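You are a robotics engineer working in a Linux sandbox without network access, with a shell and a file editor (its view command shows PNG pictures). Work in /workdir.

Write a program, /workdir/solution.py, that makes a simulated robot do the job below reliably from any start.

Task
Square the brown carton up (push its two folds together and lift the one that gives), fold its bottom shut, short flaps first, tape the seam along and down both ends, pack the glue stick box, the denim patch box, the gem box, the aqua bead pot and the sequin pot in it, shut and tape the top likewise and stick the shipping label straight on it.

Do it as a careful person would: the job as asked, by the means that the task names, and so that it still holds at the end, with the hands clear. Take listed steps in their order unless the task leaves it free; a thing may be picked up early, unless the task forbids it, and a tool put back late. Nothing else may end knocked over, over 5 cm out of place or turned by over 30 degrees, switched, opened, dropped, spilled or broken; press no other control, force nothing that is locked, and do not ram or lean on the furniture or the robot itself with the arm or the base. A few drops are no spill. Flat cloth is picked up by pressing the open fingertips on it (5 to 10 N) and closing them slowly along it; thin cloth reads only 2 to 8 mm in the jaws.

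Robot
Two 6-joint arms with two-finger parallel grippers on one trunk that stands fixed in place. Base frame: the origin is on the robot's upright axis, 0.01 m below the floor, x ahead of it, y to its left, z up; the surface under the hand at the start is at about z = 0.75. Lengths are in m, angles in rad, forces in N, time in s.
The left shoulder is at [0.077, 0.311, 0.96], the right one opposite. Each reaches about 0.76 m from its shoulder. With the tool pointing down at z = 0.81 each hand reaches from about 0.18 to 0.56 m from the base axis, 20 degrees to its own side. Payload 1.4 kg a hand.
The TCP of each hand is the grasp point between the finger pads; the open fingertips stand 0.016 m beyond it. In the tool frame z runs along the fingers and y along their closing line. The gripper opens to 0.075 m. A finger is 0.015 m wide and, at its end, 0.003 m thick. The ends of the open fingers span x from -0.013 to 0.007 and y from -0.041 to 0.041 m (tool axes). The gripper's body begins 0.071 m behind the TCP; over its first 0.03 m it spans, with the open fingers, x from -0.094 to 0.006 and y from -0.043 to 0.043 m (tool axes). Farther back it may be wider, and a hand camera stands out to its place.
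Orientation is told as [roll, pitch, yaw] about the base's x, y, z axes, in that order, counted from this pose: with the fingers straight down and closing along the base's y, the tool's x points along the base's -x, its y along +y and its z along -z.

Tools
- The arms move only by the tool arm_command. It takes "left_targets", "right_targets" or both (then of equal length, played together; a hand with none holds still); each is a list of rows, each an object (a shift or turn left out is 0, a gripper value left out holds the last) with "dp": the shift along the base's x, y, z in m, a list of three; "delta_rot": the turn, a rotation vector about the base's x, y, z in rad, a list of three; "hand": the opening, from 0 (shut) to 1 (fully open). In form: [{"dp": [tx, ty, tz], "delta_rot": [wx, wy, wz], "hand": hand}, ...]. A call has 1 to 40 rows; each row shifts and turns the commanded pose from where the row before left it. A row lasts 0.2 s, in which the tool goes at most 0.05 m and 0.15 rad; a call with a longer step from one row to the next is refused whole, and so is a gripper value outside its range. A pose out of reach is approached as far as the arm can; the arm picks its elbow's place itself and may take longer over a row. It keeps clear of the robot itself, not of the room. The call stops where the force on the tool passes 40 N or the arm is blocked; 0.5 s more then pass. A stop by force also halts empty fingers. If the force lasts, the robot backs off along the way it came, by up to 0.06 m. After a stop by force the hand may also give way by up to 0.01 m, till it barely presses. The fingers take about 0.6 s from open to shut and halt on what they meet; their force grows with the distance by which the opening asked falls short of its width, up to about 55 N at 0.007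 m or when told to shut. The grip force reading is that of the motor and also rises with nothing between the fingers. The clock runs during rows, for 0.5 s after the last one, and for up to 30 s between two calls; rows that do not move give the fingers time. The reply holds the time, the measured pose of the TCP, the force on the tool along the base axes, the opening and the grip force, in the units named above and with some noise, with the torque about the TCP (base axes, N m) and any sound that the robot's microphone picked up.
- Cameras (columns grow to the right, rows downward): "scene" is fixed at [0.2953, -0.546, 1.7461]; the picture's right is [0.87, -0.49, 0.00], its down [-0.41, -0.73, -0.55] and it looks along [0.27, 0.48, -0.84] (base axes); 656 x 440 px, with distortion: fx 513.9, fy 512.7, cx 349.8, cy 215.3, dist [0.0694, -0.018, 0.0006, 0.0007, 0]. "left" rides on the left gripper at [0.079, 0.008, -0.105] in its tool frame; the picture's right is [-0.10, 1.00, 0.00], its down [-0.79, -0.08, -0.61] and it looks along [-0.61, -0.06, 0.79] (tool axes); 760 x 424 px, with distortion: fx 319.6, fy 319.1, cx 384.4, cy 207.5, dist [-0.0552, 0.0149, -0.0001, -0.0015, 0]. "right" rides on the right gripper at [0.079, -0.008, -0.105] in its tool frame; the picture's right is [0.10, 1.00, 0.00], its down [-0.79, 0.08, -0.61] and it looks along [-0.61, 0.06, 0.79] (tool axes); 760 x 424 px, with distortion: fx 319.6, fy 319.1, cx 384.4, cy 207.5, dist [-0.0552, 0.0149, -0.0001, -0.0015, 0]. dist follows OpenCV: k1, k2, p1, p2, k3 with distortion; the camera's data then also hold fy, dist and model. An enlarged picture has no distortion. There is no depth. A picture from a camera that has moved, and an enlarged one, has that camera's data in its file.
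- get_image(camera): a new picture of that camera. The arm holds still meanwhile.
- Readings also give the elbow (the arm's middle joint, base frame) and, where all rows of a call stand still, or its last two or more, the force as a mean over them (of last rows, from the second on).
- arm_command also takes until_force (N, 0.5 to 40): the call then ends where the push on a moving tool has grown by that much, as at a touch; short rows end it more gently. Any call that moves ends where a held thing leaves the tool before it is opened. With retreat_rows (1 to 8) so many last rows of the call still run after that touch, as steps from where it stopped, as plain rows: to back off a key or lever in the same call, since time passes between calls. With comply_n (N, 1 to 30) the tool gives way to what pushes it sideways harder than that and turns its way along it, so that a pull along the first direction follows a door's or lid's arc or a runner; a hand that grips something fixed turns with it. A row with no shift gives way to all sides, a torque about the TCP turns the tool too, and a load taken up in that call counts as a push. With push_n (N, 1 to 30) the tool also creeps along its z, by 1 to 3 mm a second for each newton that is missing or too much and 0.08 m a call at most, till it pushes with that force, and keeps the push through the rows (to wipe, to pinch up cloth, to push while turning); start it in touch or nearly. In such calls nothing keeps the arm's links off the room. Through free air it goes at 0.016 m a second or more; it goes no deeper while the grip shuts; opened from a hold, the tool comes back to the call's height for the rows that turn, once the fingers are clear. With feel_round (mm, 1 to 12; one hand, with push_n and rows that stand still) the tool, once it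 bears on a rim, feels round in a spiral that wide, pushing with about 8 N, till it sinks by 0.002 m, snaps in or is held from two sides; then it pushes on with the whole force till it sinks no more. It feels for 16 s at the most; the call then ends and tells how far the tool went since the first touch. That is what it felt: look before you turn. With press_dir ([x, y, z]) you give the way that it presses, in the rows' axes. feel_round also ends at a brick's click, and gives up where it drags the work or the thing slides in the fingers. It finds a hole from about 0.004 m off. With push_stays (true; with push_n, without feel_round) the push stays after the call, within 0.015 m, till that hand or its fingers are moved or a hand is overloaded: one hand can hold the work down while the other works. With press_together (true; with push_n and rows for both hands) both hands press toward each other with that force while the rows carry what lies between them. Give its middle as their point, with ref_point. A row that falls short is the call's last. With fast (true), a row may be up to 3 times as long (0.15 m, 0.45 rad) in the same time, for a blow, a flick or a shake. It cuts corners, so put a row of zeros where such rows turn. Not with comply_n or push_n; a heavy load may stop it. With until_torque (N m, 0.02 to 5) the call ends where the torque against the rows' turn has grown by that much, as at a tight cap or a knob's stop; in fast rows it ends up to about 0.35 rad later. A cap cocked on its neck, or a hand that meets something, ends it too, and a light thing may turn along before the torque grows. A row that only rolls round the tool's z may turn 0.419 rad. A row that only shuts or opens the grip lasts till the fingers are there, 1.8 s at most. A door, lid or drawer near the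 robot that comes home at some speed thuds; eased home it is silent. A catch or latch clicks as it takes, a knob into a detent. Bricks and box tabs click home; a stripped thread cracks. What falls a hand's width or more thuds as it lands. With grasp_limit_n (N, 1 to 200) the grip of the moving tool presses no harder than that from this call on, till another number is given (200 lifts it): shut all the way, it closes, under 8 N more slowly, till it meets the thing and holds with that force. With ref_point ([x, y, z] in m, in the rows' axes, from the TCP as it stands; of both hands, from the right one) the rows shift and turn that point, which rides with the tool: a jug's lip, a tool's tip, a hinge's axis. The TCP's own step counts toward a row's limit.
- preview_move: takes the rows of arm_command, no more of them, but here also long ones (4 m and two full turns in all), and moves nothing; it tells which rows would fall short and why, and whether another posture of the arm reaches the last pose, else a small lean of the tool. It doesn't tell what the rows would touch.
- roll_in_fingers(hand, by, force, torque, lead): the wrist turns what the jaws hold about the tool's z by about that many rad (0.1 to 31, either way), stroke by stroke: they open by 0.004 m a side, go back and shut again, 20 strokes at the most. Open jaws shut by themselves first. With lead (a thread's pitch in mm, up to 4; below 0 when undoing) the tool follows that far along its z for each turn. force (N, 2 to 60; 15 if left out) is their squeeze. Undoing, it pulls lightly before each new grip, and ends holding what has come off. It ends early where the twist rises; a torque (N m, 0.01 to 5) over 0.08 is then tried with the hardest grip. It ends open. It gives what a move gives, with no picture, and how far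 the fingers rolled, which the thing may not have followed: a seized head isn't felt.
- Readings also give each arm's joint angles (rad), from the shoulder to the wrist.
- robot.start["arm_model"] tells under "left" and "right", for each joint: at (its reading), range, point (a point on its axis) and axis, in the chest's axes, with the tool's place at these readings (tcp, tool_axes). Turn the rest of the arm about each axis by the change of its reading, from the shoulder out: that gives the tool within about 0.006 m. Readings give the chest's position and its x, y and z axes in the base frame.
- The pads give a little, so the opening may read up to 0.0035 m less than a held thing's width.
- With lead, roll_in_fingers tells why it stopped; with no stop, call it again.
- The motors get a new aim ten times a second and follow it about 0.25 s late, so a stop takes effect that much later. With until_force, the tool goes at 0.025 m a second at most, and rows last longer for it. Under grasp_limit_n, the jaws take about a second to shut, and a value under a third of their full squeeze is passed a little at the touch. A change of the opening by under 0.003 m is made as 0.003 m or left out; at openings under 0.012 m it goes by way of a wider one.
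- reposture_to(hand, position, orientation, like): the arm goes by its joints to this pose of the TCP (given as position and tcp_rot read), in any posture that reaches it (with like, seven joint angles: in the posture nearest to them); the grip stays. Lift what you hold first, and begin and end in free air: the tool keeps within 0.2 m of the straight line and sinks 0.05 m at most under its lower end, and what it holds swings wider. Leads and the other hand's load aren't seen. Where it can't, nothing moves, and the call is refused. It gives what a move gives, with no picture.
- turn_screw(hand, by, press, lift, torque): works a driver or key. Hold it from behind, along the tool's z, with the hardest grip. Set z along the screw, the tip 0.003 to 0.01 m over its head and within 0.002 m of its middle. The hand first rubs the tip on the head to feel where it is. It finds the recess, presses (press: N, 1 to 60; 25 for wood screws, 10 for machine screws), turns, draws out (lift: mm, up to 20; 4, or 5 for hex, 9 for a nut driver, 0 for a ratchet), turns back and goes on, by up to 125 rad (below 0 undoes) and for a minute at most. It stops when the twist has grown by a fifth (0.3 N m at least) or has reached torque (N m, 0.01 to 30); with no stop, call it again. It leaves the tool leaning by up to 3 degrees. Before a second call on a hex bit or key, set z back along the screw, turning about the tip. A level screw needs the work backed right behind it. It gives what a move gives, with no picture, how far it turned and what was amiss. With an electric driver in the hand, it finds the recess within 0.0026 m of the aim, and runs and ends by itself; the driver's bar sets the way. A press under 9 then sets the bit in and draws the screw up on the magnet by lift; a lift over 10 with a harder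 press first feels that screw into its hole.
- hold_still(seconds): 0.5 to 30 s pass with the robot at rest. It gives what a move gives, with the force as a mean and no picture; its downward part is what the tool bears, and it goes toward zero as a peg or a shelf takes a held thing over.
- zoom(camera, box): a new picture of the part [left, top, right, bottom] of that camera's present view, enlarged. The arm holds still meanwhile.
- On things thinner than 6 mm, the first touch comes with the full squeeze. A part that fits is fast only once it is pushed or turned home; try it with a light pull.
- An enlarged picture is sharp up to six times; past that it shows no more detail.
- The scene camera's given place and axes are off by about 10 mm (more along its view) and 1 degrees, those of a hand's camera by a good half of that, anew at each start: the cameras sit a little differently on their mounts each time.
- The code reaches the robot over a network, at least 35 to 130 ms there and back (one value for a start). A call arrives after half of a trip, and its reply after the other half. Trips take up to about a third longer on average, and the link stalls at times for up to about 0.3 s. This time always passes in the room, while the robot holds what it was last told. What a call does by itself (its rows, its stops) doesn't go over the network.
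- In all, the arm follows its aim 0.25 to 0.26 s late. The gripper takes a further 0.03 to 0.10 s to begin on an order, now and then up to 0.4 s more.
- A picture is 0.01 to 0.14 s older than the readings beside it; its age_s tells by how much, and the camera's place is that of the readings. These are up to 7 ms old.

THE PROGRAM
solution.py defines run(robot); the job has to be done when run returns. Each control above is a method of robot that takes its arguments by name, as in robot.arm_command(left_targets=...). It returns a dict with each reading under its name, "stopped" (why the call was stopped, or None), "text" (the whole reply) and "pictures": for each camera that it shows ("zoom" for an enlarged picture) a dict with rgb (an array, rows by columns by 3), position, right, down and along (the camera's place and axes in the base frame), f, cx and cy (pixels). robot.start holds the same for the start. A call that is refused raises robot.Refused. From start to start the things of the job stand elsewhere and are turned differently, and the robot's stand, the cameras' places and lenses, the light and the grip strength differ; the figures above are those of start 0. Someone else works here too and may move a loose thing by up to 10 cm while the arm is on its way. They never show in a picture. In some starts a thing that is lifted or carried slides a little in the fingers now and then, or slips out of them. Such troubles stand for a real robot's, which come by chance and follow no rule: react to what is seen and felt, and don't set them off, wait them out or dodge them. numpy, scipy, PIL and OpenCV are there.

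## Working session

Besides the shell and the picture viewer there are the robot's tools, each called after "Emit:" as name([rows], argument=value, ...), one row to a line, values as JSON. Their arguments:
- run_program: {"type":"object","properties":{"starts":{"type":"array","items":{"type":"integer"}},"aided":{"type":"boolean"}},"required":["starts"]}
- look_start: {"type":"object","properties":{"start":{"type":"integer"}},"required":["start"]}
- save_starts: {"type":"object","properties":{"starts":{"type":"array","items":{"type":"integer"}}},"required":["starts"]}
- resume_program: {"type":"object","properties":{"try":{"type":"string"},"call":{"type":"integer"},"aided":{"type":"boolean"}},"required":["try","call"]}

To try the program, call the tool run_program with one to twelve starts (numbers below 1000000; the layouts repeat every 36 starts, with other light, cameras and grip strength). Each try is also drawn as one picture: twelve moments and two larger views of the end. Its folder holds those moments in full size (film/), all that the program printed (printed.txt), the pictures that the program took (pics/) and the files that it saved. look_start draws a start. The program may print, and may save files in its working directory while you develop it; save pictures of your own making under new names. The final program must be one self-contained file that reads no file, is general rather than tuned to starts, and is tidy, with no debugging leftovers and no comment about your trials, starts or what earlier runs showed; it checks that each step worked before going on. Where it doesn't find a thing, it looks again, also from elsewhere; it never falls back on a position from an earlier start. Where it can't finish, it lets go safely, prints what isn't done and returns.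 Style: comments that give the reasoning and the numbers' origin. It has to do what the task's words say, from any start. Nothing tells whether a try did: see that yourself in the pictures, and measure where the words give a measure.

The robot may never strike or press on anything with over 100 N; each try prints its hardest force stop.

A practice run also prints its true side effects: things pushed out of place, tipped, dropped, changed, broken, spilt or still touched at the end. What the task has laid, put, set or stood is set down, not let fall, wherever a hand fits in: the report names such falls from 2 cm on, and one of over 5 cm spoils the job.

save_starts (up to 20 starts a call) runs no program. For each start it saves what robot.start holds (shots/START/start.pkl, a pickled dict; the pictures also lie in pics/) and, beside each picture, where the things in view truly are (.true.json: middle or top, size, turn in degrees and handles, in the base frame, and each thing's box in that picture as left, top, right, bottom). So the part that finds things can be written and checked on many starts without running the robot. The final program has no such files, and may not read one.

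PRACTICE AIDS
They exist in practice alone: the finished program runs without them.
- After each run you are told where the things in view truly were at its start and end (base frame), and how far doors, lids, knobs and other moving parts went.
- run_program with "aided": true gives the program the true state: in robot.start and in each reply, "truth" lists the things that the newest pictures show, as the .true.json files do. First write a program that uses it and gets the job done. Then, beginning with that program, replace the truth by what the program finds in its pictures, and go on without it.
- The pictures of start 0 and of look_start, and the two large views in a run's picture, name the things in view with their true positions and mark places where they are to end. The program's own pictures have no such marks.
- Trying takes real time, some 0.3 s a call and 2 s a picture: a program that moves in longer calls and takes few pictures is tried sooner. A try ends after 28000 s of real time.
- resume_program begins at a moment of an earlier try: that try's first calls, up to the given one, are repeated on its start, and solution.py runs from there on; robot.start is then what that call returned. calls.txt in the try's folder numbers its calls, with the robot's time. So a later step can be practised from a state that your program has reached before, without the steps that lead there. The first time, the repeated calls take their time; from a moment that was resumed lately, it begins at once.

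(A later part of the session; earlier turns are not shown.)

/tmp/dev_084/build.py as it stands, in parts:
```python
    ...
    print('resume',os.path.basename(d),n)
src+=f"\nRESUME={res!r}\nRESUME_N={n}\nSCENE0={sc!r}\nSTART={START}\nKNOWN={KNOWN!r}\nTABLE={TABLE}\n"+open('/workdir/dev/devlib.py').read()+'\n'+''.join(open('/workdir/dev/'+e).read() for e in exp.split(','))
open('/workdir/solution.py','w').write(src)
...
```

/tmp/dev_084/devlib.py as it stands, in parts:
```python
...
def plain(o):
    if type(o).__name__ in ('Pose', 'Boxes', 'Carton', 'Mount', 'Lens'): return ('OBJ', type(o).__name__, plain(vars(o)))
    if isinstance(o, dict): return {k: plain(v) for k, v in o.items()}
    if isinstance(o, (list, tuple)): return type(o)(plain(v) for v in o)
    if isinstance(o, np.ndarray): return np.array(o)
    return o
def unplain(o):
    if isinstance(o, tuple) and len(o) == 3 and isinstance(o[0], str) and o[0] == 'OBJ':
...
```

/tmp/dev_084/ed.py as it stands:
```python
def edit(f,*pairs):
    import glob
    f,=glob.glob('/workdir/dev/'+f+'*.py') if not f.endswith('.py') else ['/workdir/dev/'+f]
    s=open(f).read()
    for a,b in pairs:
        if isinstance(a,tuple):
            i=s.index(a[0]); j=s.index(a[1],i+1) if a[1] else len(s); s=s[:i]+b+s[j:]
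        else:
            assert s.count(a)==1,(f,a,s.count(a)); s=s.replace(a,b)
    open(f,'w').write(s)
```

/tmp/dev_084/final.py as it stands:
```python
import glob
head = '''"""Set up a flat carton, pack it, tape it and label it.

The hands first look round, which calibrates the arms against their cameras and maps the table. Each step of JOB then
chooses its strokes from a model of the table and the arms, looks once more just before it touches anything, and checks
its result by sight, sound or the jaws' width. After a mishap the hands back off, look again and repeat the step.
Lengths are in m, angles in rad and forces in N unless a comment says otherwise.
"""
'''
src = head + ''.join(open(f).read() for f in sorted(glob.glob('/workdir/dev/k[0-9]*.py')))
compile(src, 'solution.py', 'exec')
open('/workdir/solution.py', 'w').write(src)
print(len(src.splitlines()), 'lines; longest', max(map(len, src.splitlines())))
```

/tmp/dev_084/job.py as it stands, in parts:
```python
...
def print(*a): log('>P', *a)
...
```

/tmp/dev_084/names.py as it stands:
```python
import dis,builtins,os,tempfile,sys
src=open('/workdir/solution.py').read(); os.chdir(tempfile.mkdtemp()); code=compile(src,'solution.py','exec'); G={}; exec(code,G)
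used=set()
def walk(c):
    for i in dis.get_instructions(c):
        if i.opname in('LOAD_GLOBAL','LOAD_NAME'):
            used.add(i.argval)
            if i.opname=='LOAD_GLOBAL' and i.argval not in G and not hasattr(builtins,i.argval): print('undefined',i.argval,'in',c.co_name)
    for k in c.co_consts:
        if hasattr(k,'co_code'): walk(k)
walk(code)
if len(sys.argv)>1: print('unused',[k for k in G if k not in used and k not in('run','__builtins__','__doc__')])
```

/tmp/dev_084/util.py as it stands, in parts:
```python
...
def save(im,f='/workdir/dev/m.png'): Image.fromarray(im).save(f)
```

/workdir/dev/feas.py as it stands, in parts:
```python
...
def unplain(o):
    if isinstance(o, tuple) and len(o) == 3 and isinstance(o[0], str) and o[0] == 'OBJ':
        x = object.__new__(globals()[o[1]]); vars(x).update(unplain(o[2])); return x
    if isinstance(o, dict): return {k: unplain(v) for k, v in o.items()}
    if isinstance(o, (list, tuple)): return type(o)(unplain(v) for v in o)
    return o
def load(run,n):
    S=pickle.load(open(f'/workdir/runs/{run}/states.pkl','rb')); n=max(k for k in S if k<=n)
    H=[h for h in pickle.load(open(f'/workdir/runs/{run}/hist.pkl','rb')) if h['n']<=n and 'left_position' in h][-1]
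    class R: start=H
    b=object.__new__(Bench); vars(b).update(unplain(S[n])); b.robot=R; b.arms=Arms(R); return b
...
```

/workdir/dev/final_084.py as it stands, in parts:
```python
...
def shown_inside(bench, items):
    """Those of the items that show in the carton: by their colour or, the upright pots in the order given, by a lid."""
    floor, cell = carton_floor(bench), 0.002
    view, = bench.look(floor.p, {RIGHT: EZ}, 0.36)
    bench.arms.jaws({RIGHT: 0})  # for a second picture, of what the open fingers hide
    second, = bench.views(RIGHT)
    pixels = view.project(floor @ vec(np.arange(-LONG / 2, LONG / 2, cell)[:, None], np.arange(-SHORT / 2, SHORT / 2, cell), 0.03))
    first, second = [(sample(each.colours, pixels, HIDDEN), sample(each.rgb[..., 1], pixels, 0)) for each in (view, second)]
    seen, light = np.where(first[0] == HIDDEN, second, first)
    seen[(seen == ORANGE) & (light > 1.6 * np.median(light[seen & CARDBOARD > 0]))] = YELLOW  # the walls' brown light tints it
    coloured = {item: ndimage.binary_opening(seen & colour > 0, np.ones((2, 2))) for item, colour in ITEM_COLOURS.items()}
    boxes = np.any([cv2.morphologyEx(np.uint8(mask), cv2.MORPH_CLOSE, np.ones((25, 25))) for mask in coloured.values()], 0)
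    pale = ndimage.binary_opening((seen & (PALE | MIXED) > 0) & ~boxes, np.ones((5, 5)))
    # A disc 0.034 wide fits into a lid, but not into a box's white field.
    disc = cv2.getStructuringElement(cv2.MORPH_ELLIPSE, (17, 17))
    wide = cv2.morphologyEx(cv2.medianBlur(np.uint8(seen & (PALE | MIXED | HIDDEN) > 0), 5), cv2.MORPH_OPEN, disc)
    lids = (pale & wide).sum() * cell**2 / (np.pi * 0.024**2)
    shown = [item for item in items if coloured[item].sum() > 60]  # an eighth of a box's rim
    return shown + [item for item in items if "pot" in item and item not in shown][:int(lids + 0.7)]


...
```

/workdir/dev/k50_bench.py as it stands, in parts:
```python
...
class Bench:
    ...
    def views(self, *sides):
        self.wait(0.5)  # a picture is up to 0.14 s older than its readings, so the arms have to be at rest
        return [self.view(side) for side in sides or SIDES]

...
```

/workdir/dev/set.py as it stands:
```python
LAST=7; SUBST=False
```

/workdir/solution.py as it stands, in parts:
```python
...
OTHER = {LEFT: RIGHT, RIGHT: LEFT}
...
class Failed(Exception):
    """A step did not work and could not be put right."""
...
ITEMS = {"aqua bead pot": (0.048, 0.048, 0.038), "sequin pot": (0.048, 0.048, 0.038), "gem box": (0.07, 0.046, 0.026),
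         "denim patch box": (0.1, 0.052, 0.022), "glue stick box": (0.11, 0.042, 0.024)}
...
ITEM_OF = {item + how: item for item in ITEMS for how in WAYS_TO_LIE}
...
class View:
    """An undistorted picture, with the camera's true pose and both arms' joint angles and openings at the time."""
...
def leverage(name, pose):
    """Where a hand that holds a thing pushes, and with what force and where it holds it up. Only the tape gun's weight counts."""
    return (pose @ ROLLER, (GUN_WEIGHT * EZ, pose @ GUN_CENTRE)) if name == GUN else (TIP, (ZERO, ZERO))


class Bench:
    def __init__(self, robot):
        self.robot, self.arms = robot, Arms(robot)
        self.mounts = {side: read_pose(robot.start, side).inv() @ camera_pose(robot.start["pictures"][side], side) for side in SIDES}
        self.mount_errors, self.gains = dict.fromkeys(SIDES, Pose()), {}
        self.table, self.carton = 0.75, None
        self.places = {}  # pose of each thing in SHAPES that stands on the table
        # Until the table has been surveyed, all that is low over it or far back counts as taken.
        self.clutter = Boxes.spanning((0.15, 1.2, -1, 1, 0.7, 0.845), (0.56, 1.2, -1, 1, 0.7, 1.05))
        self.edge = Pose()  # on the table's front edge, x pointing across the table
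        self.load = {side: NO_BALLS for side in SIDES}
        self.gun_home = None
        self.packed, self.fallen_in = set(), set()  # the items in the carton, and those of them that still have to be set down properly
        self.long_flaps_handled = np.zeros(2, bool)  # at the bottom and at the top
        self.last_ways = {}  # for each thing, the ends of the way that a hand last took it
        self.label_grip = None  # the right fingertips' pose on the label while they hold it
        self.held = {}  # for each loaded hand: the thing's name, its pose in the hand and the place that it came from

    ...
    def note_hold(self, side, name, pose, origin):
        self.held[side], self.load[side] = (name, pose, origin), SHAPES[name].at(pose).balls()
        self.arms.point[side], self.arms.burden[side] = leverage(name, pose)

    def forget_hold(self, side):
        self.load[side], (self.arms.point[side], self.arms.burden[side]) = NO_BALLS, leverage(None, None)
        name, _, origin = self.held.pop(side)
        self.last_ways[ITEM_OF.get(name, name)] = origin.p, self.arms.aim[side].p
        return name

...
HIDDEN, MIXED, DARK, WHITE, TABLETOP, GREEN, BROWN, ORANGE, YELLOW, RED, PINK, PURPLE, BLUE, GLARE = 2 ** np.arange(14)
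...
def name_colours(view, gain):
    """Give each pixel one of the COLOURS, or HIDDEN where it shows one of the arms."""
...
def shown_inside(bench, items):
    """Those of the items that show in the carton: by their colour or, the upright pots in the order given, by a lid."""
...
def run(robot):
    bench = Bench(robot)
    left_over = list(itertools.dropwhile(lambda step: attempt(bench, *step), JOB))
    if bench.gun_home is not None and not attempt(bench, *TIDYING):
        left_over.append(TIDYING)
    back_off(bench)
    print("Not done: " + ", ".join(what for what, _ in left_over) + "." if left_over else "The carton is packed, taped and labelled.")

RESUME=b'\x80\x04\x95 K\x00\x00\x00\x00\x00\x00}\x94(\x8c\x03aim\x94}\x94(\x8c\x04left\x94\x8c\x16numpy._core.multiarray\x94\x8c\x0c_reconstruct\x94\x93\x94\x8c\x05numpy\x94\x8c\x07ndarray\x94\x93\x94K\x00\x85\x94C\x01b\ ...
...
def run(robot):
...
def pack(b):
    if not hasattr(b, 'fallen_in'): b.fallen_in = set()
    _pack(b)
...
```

```bash
cd /workdir && d=$(ls -d runs/085*) && echo $d && grep -a '^>' $d/log.txt | grep -a -v "has_moved" | cut -c1-190
```

```text
runs/085_start3015
> STEP 7 #419 t=914
>P While packing: index 3 is out of bounds for axis 0 with size 2.
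> BUG e "solution.py", line 1955, in <lambda>
> #432 C (0.450,-0.104,25) upNone c89 90,90,90,94 0,-0,1,1 | moved d[0 0 0] r0 c-0 f4@3 | seen d[ 0 -1  0] r0 c-0 f-4@3  
>P While packing: index 3 is out of bounds for axis 0 with size 2.
> BUG e "solution.py", line 1955, in <lambda>
> #445 C (0.450,-0.104,25) upNone c89 90,90,90,94 0,-0,0,1 | moved d[0 1 0] r0 c0 f4@3 | seen d[ 0 -2  0] r0 c0 f-4@3  
>P While packing: index 3 is out of bounds for axis 0 with size 2.
> BUG e "solution.py", line 1955, in <lambda>
> #458 C (0.450,-0.104,25) upNone c89 90,90,90,94 0,-0,1,1 | moved d[0 1 0] r0 c-0 f4@3 | seen d[ 0 -1  0] r0 c0 f-4@3  
>P While packing: index 3 is out of bounds for axis 0 with size 2.
> BUG e "solution.py", line 1955, in <lambda>
> #471 C (0.450,-0.104,25) upNone c89 90,90,90,94 0,-0,0,1 | moved d[0 1 0] r0 c0 f4@3 | seen d[ 0 -1  0] r0 c0 f-4@3  
>P While packing: index 3 is out of bounds for axis 0 with size 2.
> BUG e "solution.py", line 1955, in <lambda>
> #484 C (0.450,-0.104,25) upNone c89 90,90,90,94 0,-0,1,1 | moved d[0 1 0] r0 c-0 f4@3 | seen d[-1 -1  0] r0 c0 f-4@3  
>P While packing: index 3 is out of bounds for axis 0 with size 2.
> BUG e "solution.py", line 1955, in <lambda>
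> #497 C (0.450,-0.104,25) upNone c89 90,90,90,94 0,-0,0,1 | moved d[1 1 0] r0 c-0 f4@3 | seen d[ 0 -1  0] r0 c0 f-4@3  
>P While packing: index 3 is out of bounds for axis 0 with size 2.
> BUG e "solution.py", line 1955, in <lambda>
> #510 C (0.450,-0.104,25) upNone c89 90,90,90,94 0,-0,1,1 | moved d[0 1 0] r0 c-0 f4@3 | seen d[ 0 -1  0] r0 c0 f-4@3  
>P While packing: index 3 is out of bounds for axis 0 with size 2.
> BUG e "solution.py", line 1955, in <lambda>
> #523 C (0.450,-0.104,25) upNone c89 90,90,90,94 0,-0,1,1 | moved d[0 1 0] r0 c-0 f4@3 | seen d[ 0 -1  0] r0 c0 f-4@3  
>P While packing: index 3 is out of bounds for axis 0 with size 2.
> BUG e "solution.py", line 1955, in <lambda>
> #536 C (0.450,-0.104,25) upNone c89 90,90,90,94 0,-0,1,1 | moved d[0 1 0] r0 c-0 f4@3 | seen d[-1 -1  0] r0 c0 f-4@3  
>P While packing: index 3 is out of bounds for axis 0 with size 2.
> BUG e "solution.py", line 1955, in <lambda>
> #549 C (0.450,-0.104,25) upNone c89 90,90,90,94 0,-0,1,1 | moved d[1 1 0] r0 c-0 f4@3 | seen d[ 0 -1  0] r0 c0 f-4@3  
>P While packing: index 3 is out of bounds for axis 0 with size 2.
> BUG e "solution.py", line 1955, in <lambda>
> #562 C (0.450,-0.104,25) upNone c89 90,90,90,94 0,-0,1,1 | moved d[0 1 0] r0 c-0 f4@3 | seen d[-1 -1  0] r0 c0 f-4@3  
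>P While packing: index 3 is out of bounds for axis 0 with size 2.
> BUG e "solution.py", line 1955, in <lambda>
> #575 C (0.450,-0.104,25) upNone c89 90,90,90,94 0,-0,1,1 | moved d[1 1 0] r0 c-0 f4@3 | seen d[ 0 -1  0] r0 c0 f-4@3  
>P While packing: index 3 is out of bounds for axis 0 with size 2.
> BUG e "solution.py", line 1955, in <lambda>
> #588 C (0.450,-0.104,25) upNone c89 90,90,90,94 0,-0,1,1 | moved d[0 1 0] r0 c-0 f4@3 | seen d[ 0 -1  0] r0 c0 f-4@3  
>P While packing: index 3 is out of bounds for axis 0 with size 2.
> BUG e "solution.py", line 1955, in <lambda>
> GAVE UP 7
```

```bash
cd /workdir && grep -a -A12 -m1 "BUG" runs/085_start3015/log.txt | cut -c1-170; grep -a '^>' runs/083_start3015/log.txt | grep -a -B2 -A3 "STEP 7" | cut -c1-150; sed -n '/^def plan_carry/,/^def /p;/^def bring_carton/,/^def /p;/^def roll_over/,$p' dev/k70_carton.py
```

```text
> BUG e "solution.py", line 1955, in <lambda>
    plan, bent = approach(bench, CARTON, "bend a flap", lambda: [plan_bend(bench, walls, angles) for walls in choices], FLAP_OPENING)
                                                                 ~~~~~~~~~^^^^^^^^^^^^^^^^^^^^^^
  File "solution.py", line 1942, in plan_bend
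    states = [carton] * 2 + [carton.changed(flaps={(end, tuple(walls.values())): angle * DEG}) for angle in (*angles, angles[-1])]
                             ~~~~~~~~~~~~~~^^^^^^^^^^^^^^^^^^^^^^^^^^^^^^^^^^^^^^^^^^^^^^^^^^^
  File "solution.py", line 640, in changed
    other.flaps[which] = angle
    ~~~~~~~~~~~^^^^^^^
IndexError: index 3 is out of bounds for axis 0 with size 2

#420 arm_ t=915.1 | L[0.329 0.071 1.036] e[1 0 0] r[0 0 0] F[ 0  1 -1] w75.0 C[0.462, -0.098, 0.92] y-65 t180 fb=90 lb=94 rb=90 W=88.6
#421 repo t=915.9 | L[0.329 0.07  1.036] e[1 1 0] r[0 0 0] F[ 0  1 -1] w75.0
> turn the carton over 3.2
> #419 C (0.450,-0.104,25) upNone c89 90,90,90,94 0,-0,0,1 | moved d[ 0 -2  0] r0 c-0 f4@3 | seen d[0 0 0] r0 c0 f-4@3  
> STEP 7 #419 t=914
> #435 C (0.383,-0.056,64) up1 c89 90,90,90,92 0,-0,1,1 | moved d[3 4 1] r1 c-0 f2@3 | seen d[ 1 -1 -1] r0 c0 f2@7  
> #457 C (0.384,-0.056,64) up1 c89 90,90,90,92 0,-23,1,-25 | moved d[0 1 1] r0 c-0 f3@5 | seen d[ 1  0 -1] r0 c1 f-2@3  
> #462 has_moved sequin pot
def bring_carton(bench, end, rate, wish):
    """Get the carton to where the work ahead can be done: carried by a flap with `end` up, or if that is None, slid as it is."""
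    if end is not None and bench.carton.flaps[end].min() > 25 * DEG:
        end = None
    if end not in (None, bench.carton.up) and rate_standing_up(bench, end) > 3:
        bring_carton(bench, None, lambda there: rate_standing_up(there, end), lambda x, y, yaw: ((x - 0.46) / 0.06) ** 2 + ((y + 0.04) / 0.1) ** 2 + ((yaw - 21) / 20) ** 2)
    middle = bench.carton.middle
    posture = Pose(R=rot(EZ, np.arctan(middle.R[0, 1] / middle.R[1, 1])) @ middle.R) if end is None else upright(0, 0, 0, end)
    site, score, cramped = choose_site(bench, posture, rate, wish)
    aim = site
    # What the wrist can't do in one go is done by way of another pose, the less readily the more often.
    for detour in (1.5, 3, 6, 12, None):
        if end in (None, bench.carton.up) and rate(bench) + discomfort(bench, bench.carton.middle[None]) < score + cramped + (detour or 12) ** 0.7:
            return
        require(detour, "the carton can't be brought to where the hands reach it")
        if end is None:
            slide_carton(bench, [(site, 0), (bench.carton.middle.toward(site, 0.5), detour + cramped)])
        else:
            carry_by_flap(bench, list(goals_about(bench, aim, detour + cramped)), end)
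            # It sags in the hand and lands some millimetres off, in much the same way each time.
            miss = (site.p - bench.carton.middle.p) * (1, 1, 0)
            aim = aim.shifted(0.6 * miss * (length(miss) < 0.03))


def plan_roll(bench, wall, shift, turn):
def roll_over(bench):
    """Two shut fingertips on the short walls make a hinge, by which the carton is rolled over its lower edge."""
    arms = bench.arms
    if bench.carton.up != BOTTOM:
        return
    if rate_rolling(bench) > 5:
        bring_carton(bench, None, rate_rolling, lambda x, y, yaw: ((x - 0.45) / 0.04) ** 2 + (y / 0.06) ** 2 + ((yaw - 38) / 15) ** 2)
    plan, pushes, lying = approach(bench, CARTON, "turn the carton over", lambda: plan_rolls(bench), 0)
    arms.settle(*SIDES, tolerance=0.004, tries=2)
    arms.move(step_of(plan, 1), speed=0.04)
    bench.carton = lying
    for k in range(1, len(plan[LEFT]) - 1):
        arms.move(step_of(plan, k), speed=0.05, push=step_of(pushes, k))
    arms.press(dict.fromkeys(SIDES, ZERO))
    arms.move(step_of(plan, -1), speed=0.06)
    find_carton(bench)
    require(bench.carton.up != BOTTOM, "the carton fell back")
```

```bash
cd /workdir && python3 - <<'E'
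import pickle
exec(open('/workdir/dev/ed.py').read())
print(pickle.load(open('/workdir/runs/083_start3015/states.pkl','rb'))[419]['packed'])
edit('devlib.py',("    if isinstance(o, np.ndarray): return np.array(o)\n","    if isinstance(o, np.ndarray): return np.array(o)\n    if isinstance(o, set): return set(o)\n"))
edit('drop.py',("b.fallen_in = set()","b.fallen_in, b.packed = set(), set()"))
E
python3 dev/build.py job.py,set.py,drop.py 3015 83 419 && python3 dev/names.py
```

```text
{'sequin pot', 'glue stick box', 'denim patch box', 'gem box', 'aqua bead pot'}
resume 083_start3015 419
```

Emit:
resume_program(try="083_start3015", call=419, aided=true)

```text
start 3015: the program ran to its end; ended at 2523 s after 879 calls; force stops 0; side effects: order sequins was dropped, not set down; order beads was dropped, not set down; order patches was dropped, not set down; order sticks was dropped, not set down; order gems was dropped, not set down; glue stick box was let fall 19 cm into its place; picture: runs/086_start3015/film.png
truly, at the start (base frame, m): brown carton middle [0.391, -0.045, 0.746], turned -91.0 degrees; glue stick box middle [0.276, 0.196, 0.765], turned 92.0 degrees; brown carton inside top [0.346, -0.044, 0.833], turned -91.0 degrees; denim patch box middle [0.356, 0.199, 0.764], turned 92.0 degrees; gem box middle [0.438, 0.201, 0.766], turned 92.0 degrees; aqua bead pot middle [0.517, 0.159, 0.772], turned 92.0 degrees; sequin pot middle [0.514, 0.249, 0.772], turned 92.0 degrees; shipping label middle [0.586, -0.395, 0.82], turned -91.0 degrees; order board middle [0.396, 0.2, 0.749], turned 92.0 degrees; brown carton back bottom flap middle [0.292, -0.212, 0.756], turned to 0.0 degrees (shut 90.0, open 0.0); brown carton back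 wall middle [0.386, -0.215, 0.756], turned to 178.0 degrees (shut 90.0, open 0.0); brown carton front bottom flap middle [0.297, -0.043, 0.746], turned to 0.0 degrees (shut 90.0, open 0.0); brown carton right bottom flap middle [0.295, -0.248, 0.749], turned to -0.0 degrees (shut 90.0, open 0.0); brown carton left bottom flap middle [0.302, -0.008, 0.753], turned to 0.0 degrees (shut 90.0, open 0.0); brown carton right wall middle [0.385, -0.25, 0.749], turned to 2.0 degrees (shut 90.0, open 0.0); brown carton left wall middle [0.391, -0.01, 0.753], turned to 2.0 degrees (shut 90.0, open 0.0)
truly, at the end (base frame, m): brown carton middle [0.429, 0.022, 0.797], turned -24.0 degrees; shipping label middle [0.586, -0.395, 0.82], turned -91.0 degrees; red tape gun middle [0.362, -0.597, 0.774], turned -140.0 degrees; brown carton back top flap middle [0.363, -0.138, 0.891], turned to 0.9 degrees (shut 90.0, open 0.0); denim shorts middle [0.573, 0.449, 0.778], its own corners (two of the hem, then the upper outer ends) [[0.561, 0.404, 0.746], [0.691, 0.41, 0.746], [0.692, 0.514, 0.75], [0.545, 0.543, 0.747]], the middle of its top edge [0.649, 0.468, 0.746], 18% lying open; order board middle [0.396, 0.2, 0.749], turned 92.0 degrees; brown carton back wall middle [0.363, -0.138, 0.797], turned to 91.4 degrees (shut 90.0, open 0.0); label feeder middle [0.612, -0.396, 0.782], turned -91.0 degrees; brown carton right top flap middle [0.523, -0.113, 0.884], turned to -22.8 degrees (shut 90.0, open 0.0)
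truly, parts that move: brown carton back bottom flap turns from 90 (shut) to 0 (open) degrees: 0 at the start, 0 to 90 on the way, 90 at the end; brown carton back wall turns from 90 (shut) to 0 (open) degrees: 178 at the start, 91.4 to 178 on the way, 91.4 at the end; brown carton front bottom flap turns from 90 (shut) to 0 (open) degrees: 0 at the start, 0 to 90.3 on the way, 90 at the end; brown carton right bottom flap turns from 90 (shut) to 0 (open) degrees: -0 at the start, -0 to 90.3 on the way, 89.7 at the end; brown carton left bottom flap turns from 90 (shut) to 0 (open) degrees: 0 at the start, 0 to 93.9 on the way, 89.7 at the end; brown carton right wall turns from 90 (shut) to 0 (open) degrees: 2 at the start, 2 to 88.6 on the way, 88.6 at the end; brown carton left wall turns from 90 (shut) to 0 (open) degrees: 2 at the start, 2 to 88.6 on the way, 88.6 at the end; brown carton front top flap turns from 90 (shut) to 0 (open) degrees: 0.2 at the start, -8.3 to 0.3 on the way, -0.2 at the end
```

```bash
cd /workdir && d=$(ls -d runs/086*) && echo $d && grep -a '^>' $d/log.txt | grep -a -v "has_moved" | sed 's/ up1 .*| moved/ moved/; s/| seen.*f-\?[0-9]*@[0-9]//' | cut -c1-170 | head -70
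```

```text
runs/086_start3015
> STEP 7 #419 t=914
> #435 C (0.384,-0.056,65) moved d[4 4 1] r2 c-0 f2@3   
> #457 C (0.385,-0.057,64) moved d[0 0 1] r0 c-0 f3@5   
> #462 locate sequin pot True [-2  6 -1] 0
>P While packing: let go sequin pot.
> #490 C (0.385,-0.057,64) moved d[-2  0  1] r0 c-2 f2@3   
> #503 INSIDE sequin pot (on its side) true [-91  39  24] yaw -82 tilt 88 seen [-89  36  36] -83 score 30.6
> #518 C (0.385,-0.057,64) moved d[-2  1  1] r0 c-0 f-3@5   
> #524 INSIDE sequin pot (upside down) true [-92  25  24] yaw -70 tilt 88 seen [-95  26  24] -70 score 9.0
> reach the sequin pot (upside down) 4.6
> #541 C (0.385,-0.057,64) moved d[-1  1  1] r0 c-0 f-2@5   
> #547 INSIDE sequin pot true [-85   4  24] yaw -59 tilt 88 seen [-91   0  19] -60 score 7.8
>P While packing: the sequin pot fell into the carton where the jaws don't fit round it.
> #561 C (0.385,-0.057,64) moved d[-1  1  1] r0 c-0 f-2@5   
>P While packing: let go gem box.
> #588 C (0.385,-0.057,64) moved d[-1  1  1] r0 c0 f-2@5   
> #601 INSIDE gem box (upside down) true [17 36 12] yaw 2 tilt 4 seen [19 33 21] 1 score 5.7
> #619 C (0.385,-0.057,64) moved d[-2  1  1] r0 c-0 f-2@5   
> #625 INSIDE gem box (upside down) true [18 32 12] yaw 1 tilt 4 seen [20 32 18] 1 score 5.8
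> #641 C (0.385,-0.057,64) moved d[-2  2  1] r0 c-1 f-3@5   
> #647 INSIDE gem box (upside down) true [16 22 11] yaw 1 tilt 4 seen [17 23 19] 0 score 6.0
>P While packing: the gem box fell into the carton where the jaws don't fit round it.
> #661 C (0.385,-0.057,64) moved d[-2  2  1] r0 c-0 f-3@5   
>P While packing: let go denim patch box.
> #687 C (0.385,-0.057,64) moved d[-1  2  1] r0 c0 f-2@5   
> #700 INSIDE denim patch box true [ 40 -23  24] yaw 3 tilt 35 FAILED
>P While packing: the denim patch box fell into the carton, and how it lies can't be made out.
> #715 C (0.385,-0.057,64) moved d[-1  2  1] r0 c0 f-2@5   
>P While packing: let go glue stick box.
> #740 C (0.384,-0.058,64) moved d[0 1 1] r1 c0 f-1@5   
> #753 INSIDE glue stick box true [-4 69 21] yaw -2 tilt 90 seen [ 53 -43  12] 16 score 9.4
> reach the glue stick box 6.3
> #768 C (0.383,-0.062,66) moved d[-4 -2  1] r2 c-0 f-3@5   
> #774 INSIDE glue stick box true [-4 69 21] yaw -1 tilt 90 seen [ 42 -35  14] 17 score 7.9
> reach the glue stick box 5.5
> #789 C (0.383,-0.062,66) moved d[-2  2  1] r0 c-1 f-2@5   
> #795 INSIDE glue stick box true [-6 70 21] yaw -1 tilt 90 seen [ 40 -28  17] 17 score 7.7
>P While packing: the glue stick box fell into the carton where the jaws don't fit round it.
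> #809 C (0.383,-0.062,66) moved d[-1  1  1] r0 c-0 f-2@5   
> #814 locate aqua bead pot False [ 1  0 -1] 0
> #823 locate aqua bead pot True [-5  4 -1] 0
>P While packing: let go aqua bead pot.
> #848 C (0.383,-0.062,66) moved d[-1  2  1] r0 c-0 f-2@5   
> #888 locate aqua bead pot False [0 0 0] 0 [ 0.433 -0.127  0.754] 180
> #926 locate aqua bead pot False [0 0 0] 0 [ 0.433 -0.127  0.754] 180
>P While packing: not all things are in the carton.
> #939 C (0.383,-0.062,66) moved d[-1  2  1] r0 c-1 f-2@5   
> #977 locate aqua bead pot False [0 0 0] 0 [ 0.433 -0.127  0.754] 180
> #1017 locate aqua bead pot False [0 0 0] 0 [ 0.433 -0.127  0.754] 180
>P While packing: not all things are in the carton.
> #1030 C (0.383,-0.062,66) moved d[0 1 1] r0 c-0 f-2@5   
> #1069 locate aqua bead pot False [0 0 0] 0 [ 0.433 -0.127  0.754] 180
> #1108 locate aqua bead pot False [0 0 0] 0 [ 0.433 -0.127  0.754] 180
>P While packing: not all things are in the carton.
> #1121 C (0.383,-0.062,66) moved d[-1  1  1] r0 c-0 f-2@5   
> #1159 locate aqua bead pot False [0 0 0] 0 [ 0.433 -0.127  0.754] 180
> #1197 locate aqua bead pot False [0 0 0] 0 [ 0.433 -0.127  0.754] 180
>P While packing: not all things are in the carton.
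> #1210 C (0.383,-0.062,66) moved d[-1  2  1] r0 c-1 f-2@5   
> #1249 locate aqua bead pot False [0 0 0] 0 [ 0.433 -0.127  0.754] 180
> #1290 locate aqua bead pot False [0 0 0] 0 [ 0.433 -0.127  0.754] 180
>P While packing: not all things are in the carton.
> GAVE UP 7
```

```bash
cd /workdir && mkdir -p /tmp/dev_reseat && cp dev/k*.py /tmp/dev_reseat/ && cp /tmp/dev_084/k85_pack.py /tmp/dev_084/k50_bench.py dev/ && sed -n '/^def park_gun/,/^def check_gun/p;/^def return_gun/,/^$/p' dev/k80_tape.py | head -70; grep -n "forget_hold\|note_hold" dev/k*.py; python3 - <<'E'
import pickle,glob,os
from PIL import Image
V=pickle.load(open('/workdir/runs/086_start3015/views.pkl','rb'))
f=sorted([p for p in glob.glob('/workdir/runs/086_start3015/pics/*.png')],key=lambda p:int(os.path.basename(p).split('_')[0]))[-len(V):]
k=[i for i,v in enumerate(V) if 848<v['n']<858]
im=Image.new('RGB',(1520,424))
for j,i in enumerate(k[:2]): im.paste(Image.open(f[i]),(760*j,0)); print(f[i])
im.save('/workdir/dev/m.png')
E
```

```text
def park_gun(bench):
    """Lay the gun crosswise at the right, out of the way and where the hand can take it either way round."""
    x, y, yaw = grid(np.arange(0.3, 0.53, 0.02), np.arange(-0.6, -0.35, 0.02), np.arange(-180, 180, 10) * DEG)
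    places = planar(x, y, bench.table, yaw) @ Pose(-TAPING_GRIP.p * (1, 1, 0))
    points, others = places[:, None] @ GUN_SHAPE.balls()[:, :3], bench.without(GUN)
    cost = (((x - 0.39) / 0.1) ** 2 + excess(points[..., 1].max(-1), -0.45, 0.08) + crowding(others, points, 0.06)
            + excess(bench.carton.boxes().distance(points).min(-1), 0.1, -0.04) + footing(bench, places @ GUN_CENTRE + 0.03 * EX))
    grips = stacked([TAPING_GRIP, *CARRY_GRIPS[4::4]])
    plan = others.choose("park the tape gun", {RIGHT: (places[:, None] @ grips, cost)}, {RIGHT: HANDLE_OPENING})
    place = plan[RIGHT][0] @ TAPING_GRIP.inv()
    take_gun(bench, CARRY_GRIPS, place)
    if bench.gun_home is None:
        bench.gun_home = bench.held[RIGHT][2]
    bench.set_down(RIGHT, place)


def return_gun(bench):
def return_gun(bench):
    home = bench.gun_home
    home = bench.gun_home
    take_gun(bench, CARRY_GRIPS, home)
    take_gun(bench, CARRY_GRIPS, home)
    bench.set_down(RIGHT, home)
    bench.set_down(RIGHT, home)
    has_moved(bench, GUN, [RIGHT])
    has_moved(bench, GUN, [RIGHT])
    require((home.gap(bench.places[GUN]) < (0.02, 0.15)).all(), "the tape gun is not back in its place")
    require((home.gap(bench.places[GUN]) < (0.02, 0.15)).all(), "the tape gun is not back in its place")



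def gun_on_lid(x, z, lean):
    """Pressed on, the soft arm lets the roller drift outward by about 0.0035, so it is aimed inward by that much."""
    return Pose(vec(x, 0.0035, z), rot(-EY, lean) @ axes(EY, -EZ)) @ Pose(-ROLLER)


# The roller's way in the lid's frame: x, z, lean of the gun in degrees, and push along x and z.
END = LONG / 2 + CARD + ROLLER_RADIUS
ROLL_FORCE = 5.0  # enough for the tape to take, and little enough for one hand to keep the light carton from sliding off
UP_FIRST_END = {lean: [(-END - 0.03, -0.037, lean, 0, 0), (-END - 0.004, -0.039, lean, 0, 0), (-END, -0.041, lean, ROLL_FORCE, 0),
                       (-END, -0.008, lean, ROLL_FORCE, 0)] for lean in (40, 28, 16)}  # more upright, the roll clears a low thing
OVER_THE_EDGE = [(-END, -0.008, 32, 0, 0), (-END + 0.002, 0.016, 25, 0, 0)]
FIRST_HALF = [(-0.105, 0.016, 10, 0, 0), (-0.104, 0.0125, 10, 0, -ROLL_FORCE), (-0.015, 0.0125, 10, 0, -ROLL_FORCE)]
SECOND_HALF = [(0.05, 0.0125, 10, 0, -ROLL_FORCE), (0.118, 0.0125, 0, 0, -ROLL_FORCE), (0.118, 0.0125, 0, 0, 0)]
ROUND_THE_EDGE = [(END + 0.006, 0.016, -30, 0, 0), (END + 0.007, 0.0, -43, 0, 0), (END + 0.008, -0.012, -47, 0, 0)]
DOWN_LAST_END = [(END, -0.012, -47, 0, 0), (END, -0.012, -47, -ROLL_FORCE, 0), (END, -0.048, -47, -ROLL_FORCE, 0)]
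TEAR_OFF = [(END + 0.03, -0.048, -45, 0, 0), (END + 0.03, 0.06, -12, 0, 0)]
BACK_OVER = [(0.0, 0.06, 15, 0, 0)]
# Meanwhile the left hand pins the carton with so many newtons. Any harder, and its sharp tip may lodge in the card.
PINNED = (ROUND_THE_EDGE, 8.0), (DOWN_LAST_END, 14.0), (TEAR_OFF, 8.0)


def gun_stroke(bench, way):
    x, z, lean = np.transpose(way)[:3]
    return bench.carton.lid @ gun_on_lid(x, z, lean * DEG) @ bench.held[RIGHT][1].inv()


def gun_pushes(bench, way):
    along, up = np.transpose(way)[3:]
    return apply(bench.carton.lid.R, vec(along, 0, up))


def roller_miss(bench):
    """How far the roller is from where it is wanted, in the lid's axes."""
    arms = bench.arms
    return (arms.pose(RIGHT) @ arms.point[RIGHT] - arms.aim[RIGHT] @ arms.point[RIGHT]) @ bench.carton.lid.R


def roll_tape(bench, way):
    """Lead the roller along a way. Returns the number of rips heard; the tape gives one for about each 0.025 that is laid."""
dev/k50_bench.py:147:            raise Failed(f"the {self.forget_hold(side)} is no longer in the {side} hand")
dev/k50_bench.py:149:    def note_hold(self, side, name, pose, origin):
dev/k50_bench.py:153:    def forget_hold(self, side):
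dev/k50_bench.py:167:        self.note_hold(side, name, at.inv() @ origin, origin)
dev/k50_bench.py:175:        self.places[self.forget_hold(side)] = place
dev/k80_tape.py:31:    bench.note_hold(RIGHT, GUN, grips[(origin @ leaning).gap(at).sum(-1).argmin()].inv(), origin)
dev/k80_tape.py:42:    bench.note_hold(RIGHT, GUN, nudge(x) @ pose, origin)
dev/k85_pack.py:97:    bench.forget_hold(LEFT)
/workdir/runs/086_start3015/pics/914_right.png
/workdir/runs/086_start3015/pics/917_right.png
```

View /workdir/dev/m.png

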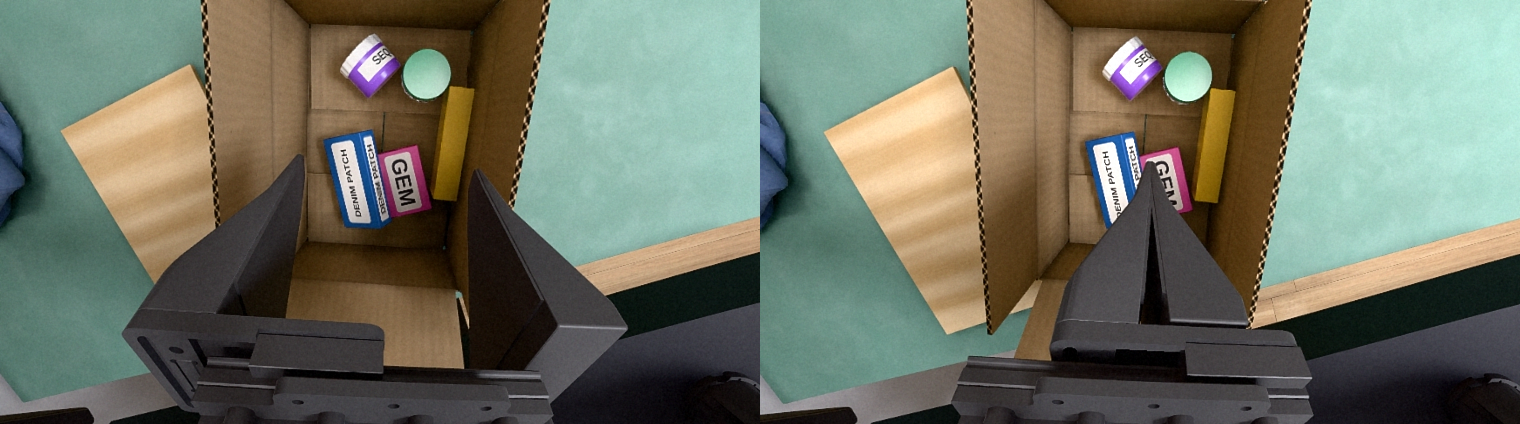

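```bash
cd /workdir && python3 - <<'E'
exec(open('/workdir/dev/ed.py').read())
edit('k85',("  # the walls' brown light tints it\n","  # the walls' brown light tints it\n    seen[ndimage.binary_opening(seen == TABLETOP, np.ones((7, 7)))] = GREEN  # the aqua pot's glossy base is as pale as the table\n"))
edit('k50',
("        self.label_grip = None","        self.slipped = set()  # what has slipped from a hand and not been picked up since\n        self.label_grip = None"),
('''            raise Failed(f"the {self.forget_hold(side)} is no longer in the {side} hand")
''','''            name = self.forget_hold(side)
            self.slipped.add(ITEM_OF.get(name, name))
            raise Failed(f"the {name} is no longer in the {side} hand")
'''),
("        self.arms.point[side], self.arms.burden[side] = leverage(name, pose)\n","        self.arms.point[side], self.arms.burden[side] = leverage(name, pose)\n        self.slipped.discard(ITEM_OF.get(name, name))\n"))
edit('k95',('''    print("Not done: " + ", ".join(what for what, _ in left_over) + "." if left_over else "The carton is packed, taped and labelled.")
''','''    # What slips over the open carton tumbles to where the jaws don't fit round it, so it is left there.
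    not_done = [f"setting the {name} down (it lies as it fell)" for name in sorted(bench.slipped)] + [what for what, _ in left_over]
    print("Not done: " + ", ".join(not_done) + "." if not_done else "The carton is packed, taped and labelled.")
'''))
E
cat > dev/t_inside.py <<'E'
# replay shown_inside on saved views
import glob,pickle,sys,os,json,numpy as np
from PIL import Image
exec(''.join(open(f).read() for f in sorted(glob.glob('/workdir/dev/k[0-9]*.py'))))
exec(open('/workdir/dev/feas.py').read().split('exec(src)')[1].split("b=load(")[0])
def go(run,lo,hi):
    D='/workdir/runs/'+run; V=pickle.load(open(D+'/views.pkl','rb'))
    f=sorted([p for p in glob.glob(D+'/pics/*.png') if not os.path.basename(p).startswith('000')],key=lambda p:int(os.path.basename(p).split('_')[0]))[-len(V):]
    k=[i for i,v in enumerate(V) if lo<v['n']<=hi]; k=k[:2] if run.startswith('086') else k[-2:]
    b=load(run,V[k[0]]['n']); vs=[]
    for i in k:
        v=V[i]; pic={**json.load(open(f[i][:-3]+'json')),'rgb':np.array(Image.open(f[i]).convert('RGB'))}
        w=View(pic,v['side'],{v['side']:v['q'],OTHER[v['side']]:v['other']},v['opening'],b.mounts[v['side']]@b.mount_errors[v['side']]); w.pose=unplain(v['pose']); name_colours(w,b.gains[v['side']]); vs.append(w)
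    b.look=lambda *a:vs[:1]; b.views=lambda *a:vs[1:]; b.arms.jaws=lambda *a:None
    print(run,lo,[n.split()[0] for n in shown_inside(b,list(ITEMS))])
for lo in (490,588,687,740,848): go('086_start3015',lo,lo+9)
for s,n in ((3005,642),(3012,644),(3013,677),(3016,655),(3019,648)): go(f'083_start{s}',n-9,n)
E
python3 dev/t_inside.py; python3 dev/final.py && python3 dev/names.py && diff dev/final_084.py solution.py; python3 dev/dry.py 2 2>&1 | tail -12 | cut -c1-200
```

```text
086_start3015 490 ['sequin']
086_start3015 588 ['sequin', 'gem']
086_start3015 687 ['sequin', 'gem', 'denim']
086_start3015 740 ['sequin', 'gem', 'denim', 'glue']
086_start3015 848 ['aqua', 'sequin', 'gem', 'denim', 'glue']
083_start3005 633 ['gem', 'denim', 'glue', 'aqua', 'sequin']
083_start3012 635 ['gem', 'denim', 'glue', 'aqua', 'sequin']
083_start3013 668 ['gem', 'denim', 'glue', 'aqua', 'sequin']
083_start3016 646 ['gem', 'denim', 'glue', 'aqua', 'sequin']
083_start3019 639 ['gem', 'denim', 'glue', 'aqua']
2788 lines; longest 172
861a862
>         self.slipped = set()  # what has slipped from a hand and not been picked up since
981c982,984
<             raise Failed(f"the {self.forget_hold(side)} is no longer in the {side} hand")
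---
>             name = self.forget_hold(side)
>             self.slipped.add(ITEM_OF.get(name, name))
>             raise Failed(f"the {name} is no longer in the {side} hand")
985a989
>         self.slipped.discard(ITEM_OF.get(name, name))
2433a2438
>     seen[ndimage.binary_opening(seen == TABLETOP, np.ones((7, 7)))] = GREEN  # the aqua pot's glossy base is as pale as the table
2663a2669,2677
> # A short flap that is more than some 15 degrees short of level jams the long flaps, but the right one is held down for them.
> LEAST_FOLD = 72, 60
> 
> 
> def are_folded(carton, end, degrees):
>     """Whether the left and the right short flap are beyond an angle, or one for each."""
>     return (carton.flaps[end, list(carton.left_to_right(SHORT_WALLS).values())] / DEG > degrees).all()
> 
> 
2668,2670c2682,2683
<     # One that is more than some 15 degrees short of level jams the long flaps.
<     for depth, enough in ((125, 77), (130, 77), (130, 74), (None, 72)):
<         if bench.carton.flaps[end, SHORT_WALLS].min() > enough * DEG:
---
>     for depth, enough in ((125, 77), (130, 77), (130, 74), (None, LEAST_FOLD)):
>         if are_folded(bench.carton, end, enough):
2685c2698
<     if bench.carton.flaps[end, LONG_WALLS].max() < 20 * DEG and bench.carton.flaps[end, SHORT_WALLS].min() < 72 * DEG:
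---
>     if bench.carton.flaps[end, LONG_WALLS].max() < 20 * DEG and not are_folded(bench.carton, end, LEAST_FOLD):
2773c2786,2788
<     print("Not done: " + ", ".join(what for what, _ in left_over) + "." if left_over else "The carton is packed, taped and labelled.")
---
>     # What slips over the open carton tumbles to where the jaws don't fit round it, so it is left there.
>     not_done = [f"setting the {name} down (it lies as it fell)" for name in sorted(bench.slipped)] + [what for what, _ in left_over]
>     print("Not done: " + ", ".join(not_done) + "." if not_done else "The carton is packed, taped and labelled.")
While finding the things: the carton can't be seen.
While finding the things: the carton can't be seen.
While finding the things: the carton can't be seen.
While finding the things: the carton can't be seen.
While finding the things: the carton can't be seen.
While finding the things: the carton can't be seen.
Not done: finding the things, laying the tape gun ready, squaring the carton up, folding the short bottom flaps, folding the long bottom flaps, taping the bottom, turning the carton over, packing, fol
Traceback (most recent call last):
  File "/workdir/dev/dry.py", line 40, in <module>
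    F=Fake(); G['run'](F); print(''.join(l for l in open('log.txt') if l.startswith('>')),end=''); print('dry calls',F.n,'worst margin',F.worst)
                                                    ~~~~^^^^^^^^^^^
FileNotFoundError: [Errno 2] No such file or directory: 'log.txt'
```

```bash
cd /workdir && cp solution.py dev/final_087.py && mkdir -p /tmp/dev_087 && cp dev/k*.py /tmp/dev_087/ && grep -a '^>' runs/083_start3019/log.txt | grep -a -B3 "STEP 8" | cut -c1-120
```

```text
> #620 locate aqua bead pot True [  0 -13  -1] 0
> #620 has_moved aqua bead pot
> #642 C (0.427,0.011,39) up1 c90 90,90,90,90 1,-25,1,-25 | moved d[1 2 1] r0 c-2 f1@4 | seen d[ 3  0 -1] r0 c1 f-1@4  
> STEP 8 #648 t=1306
```

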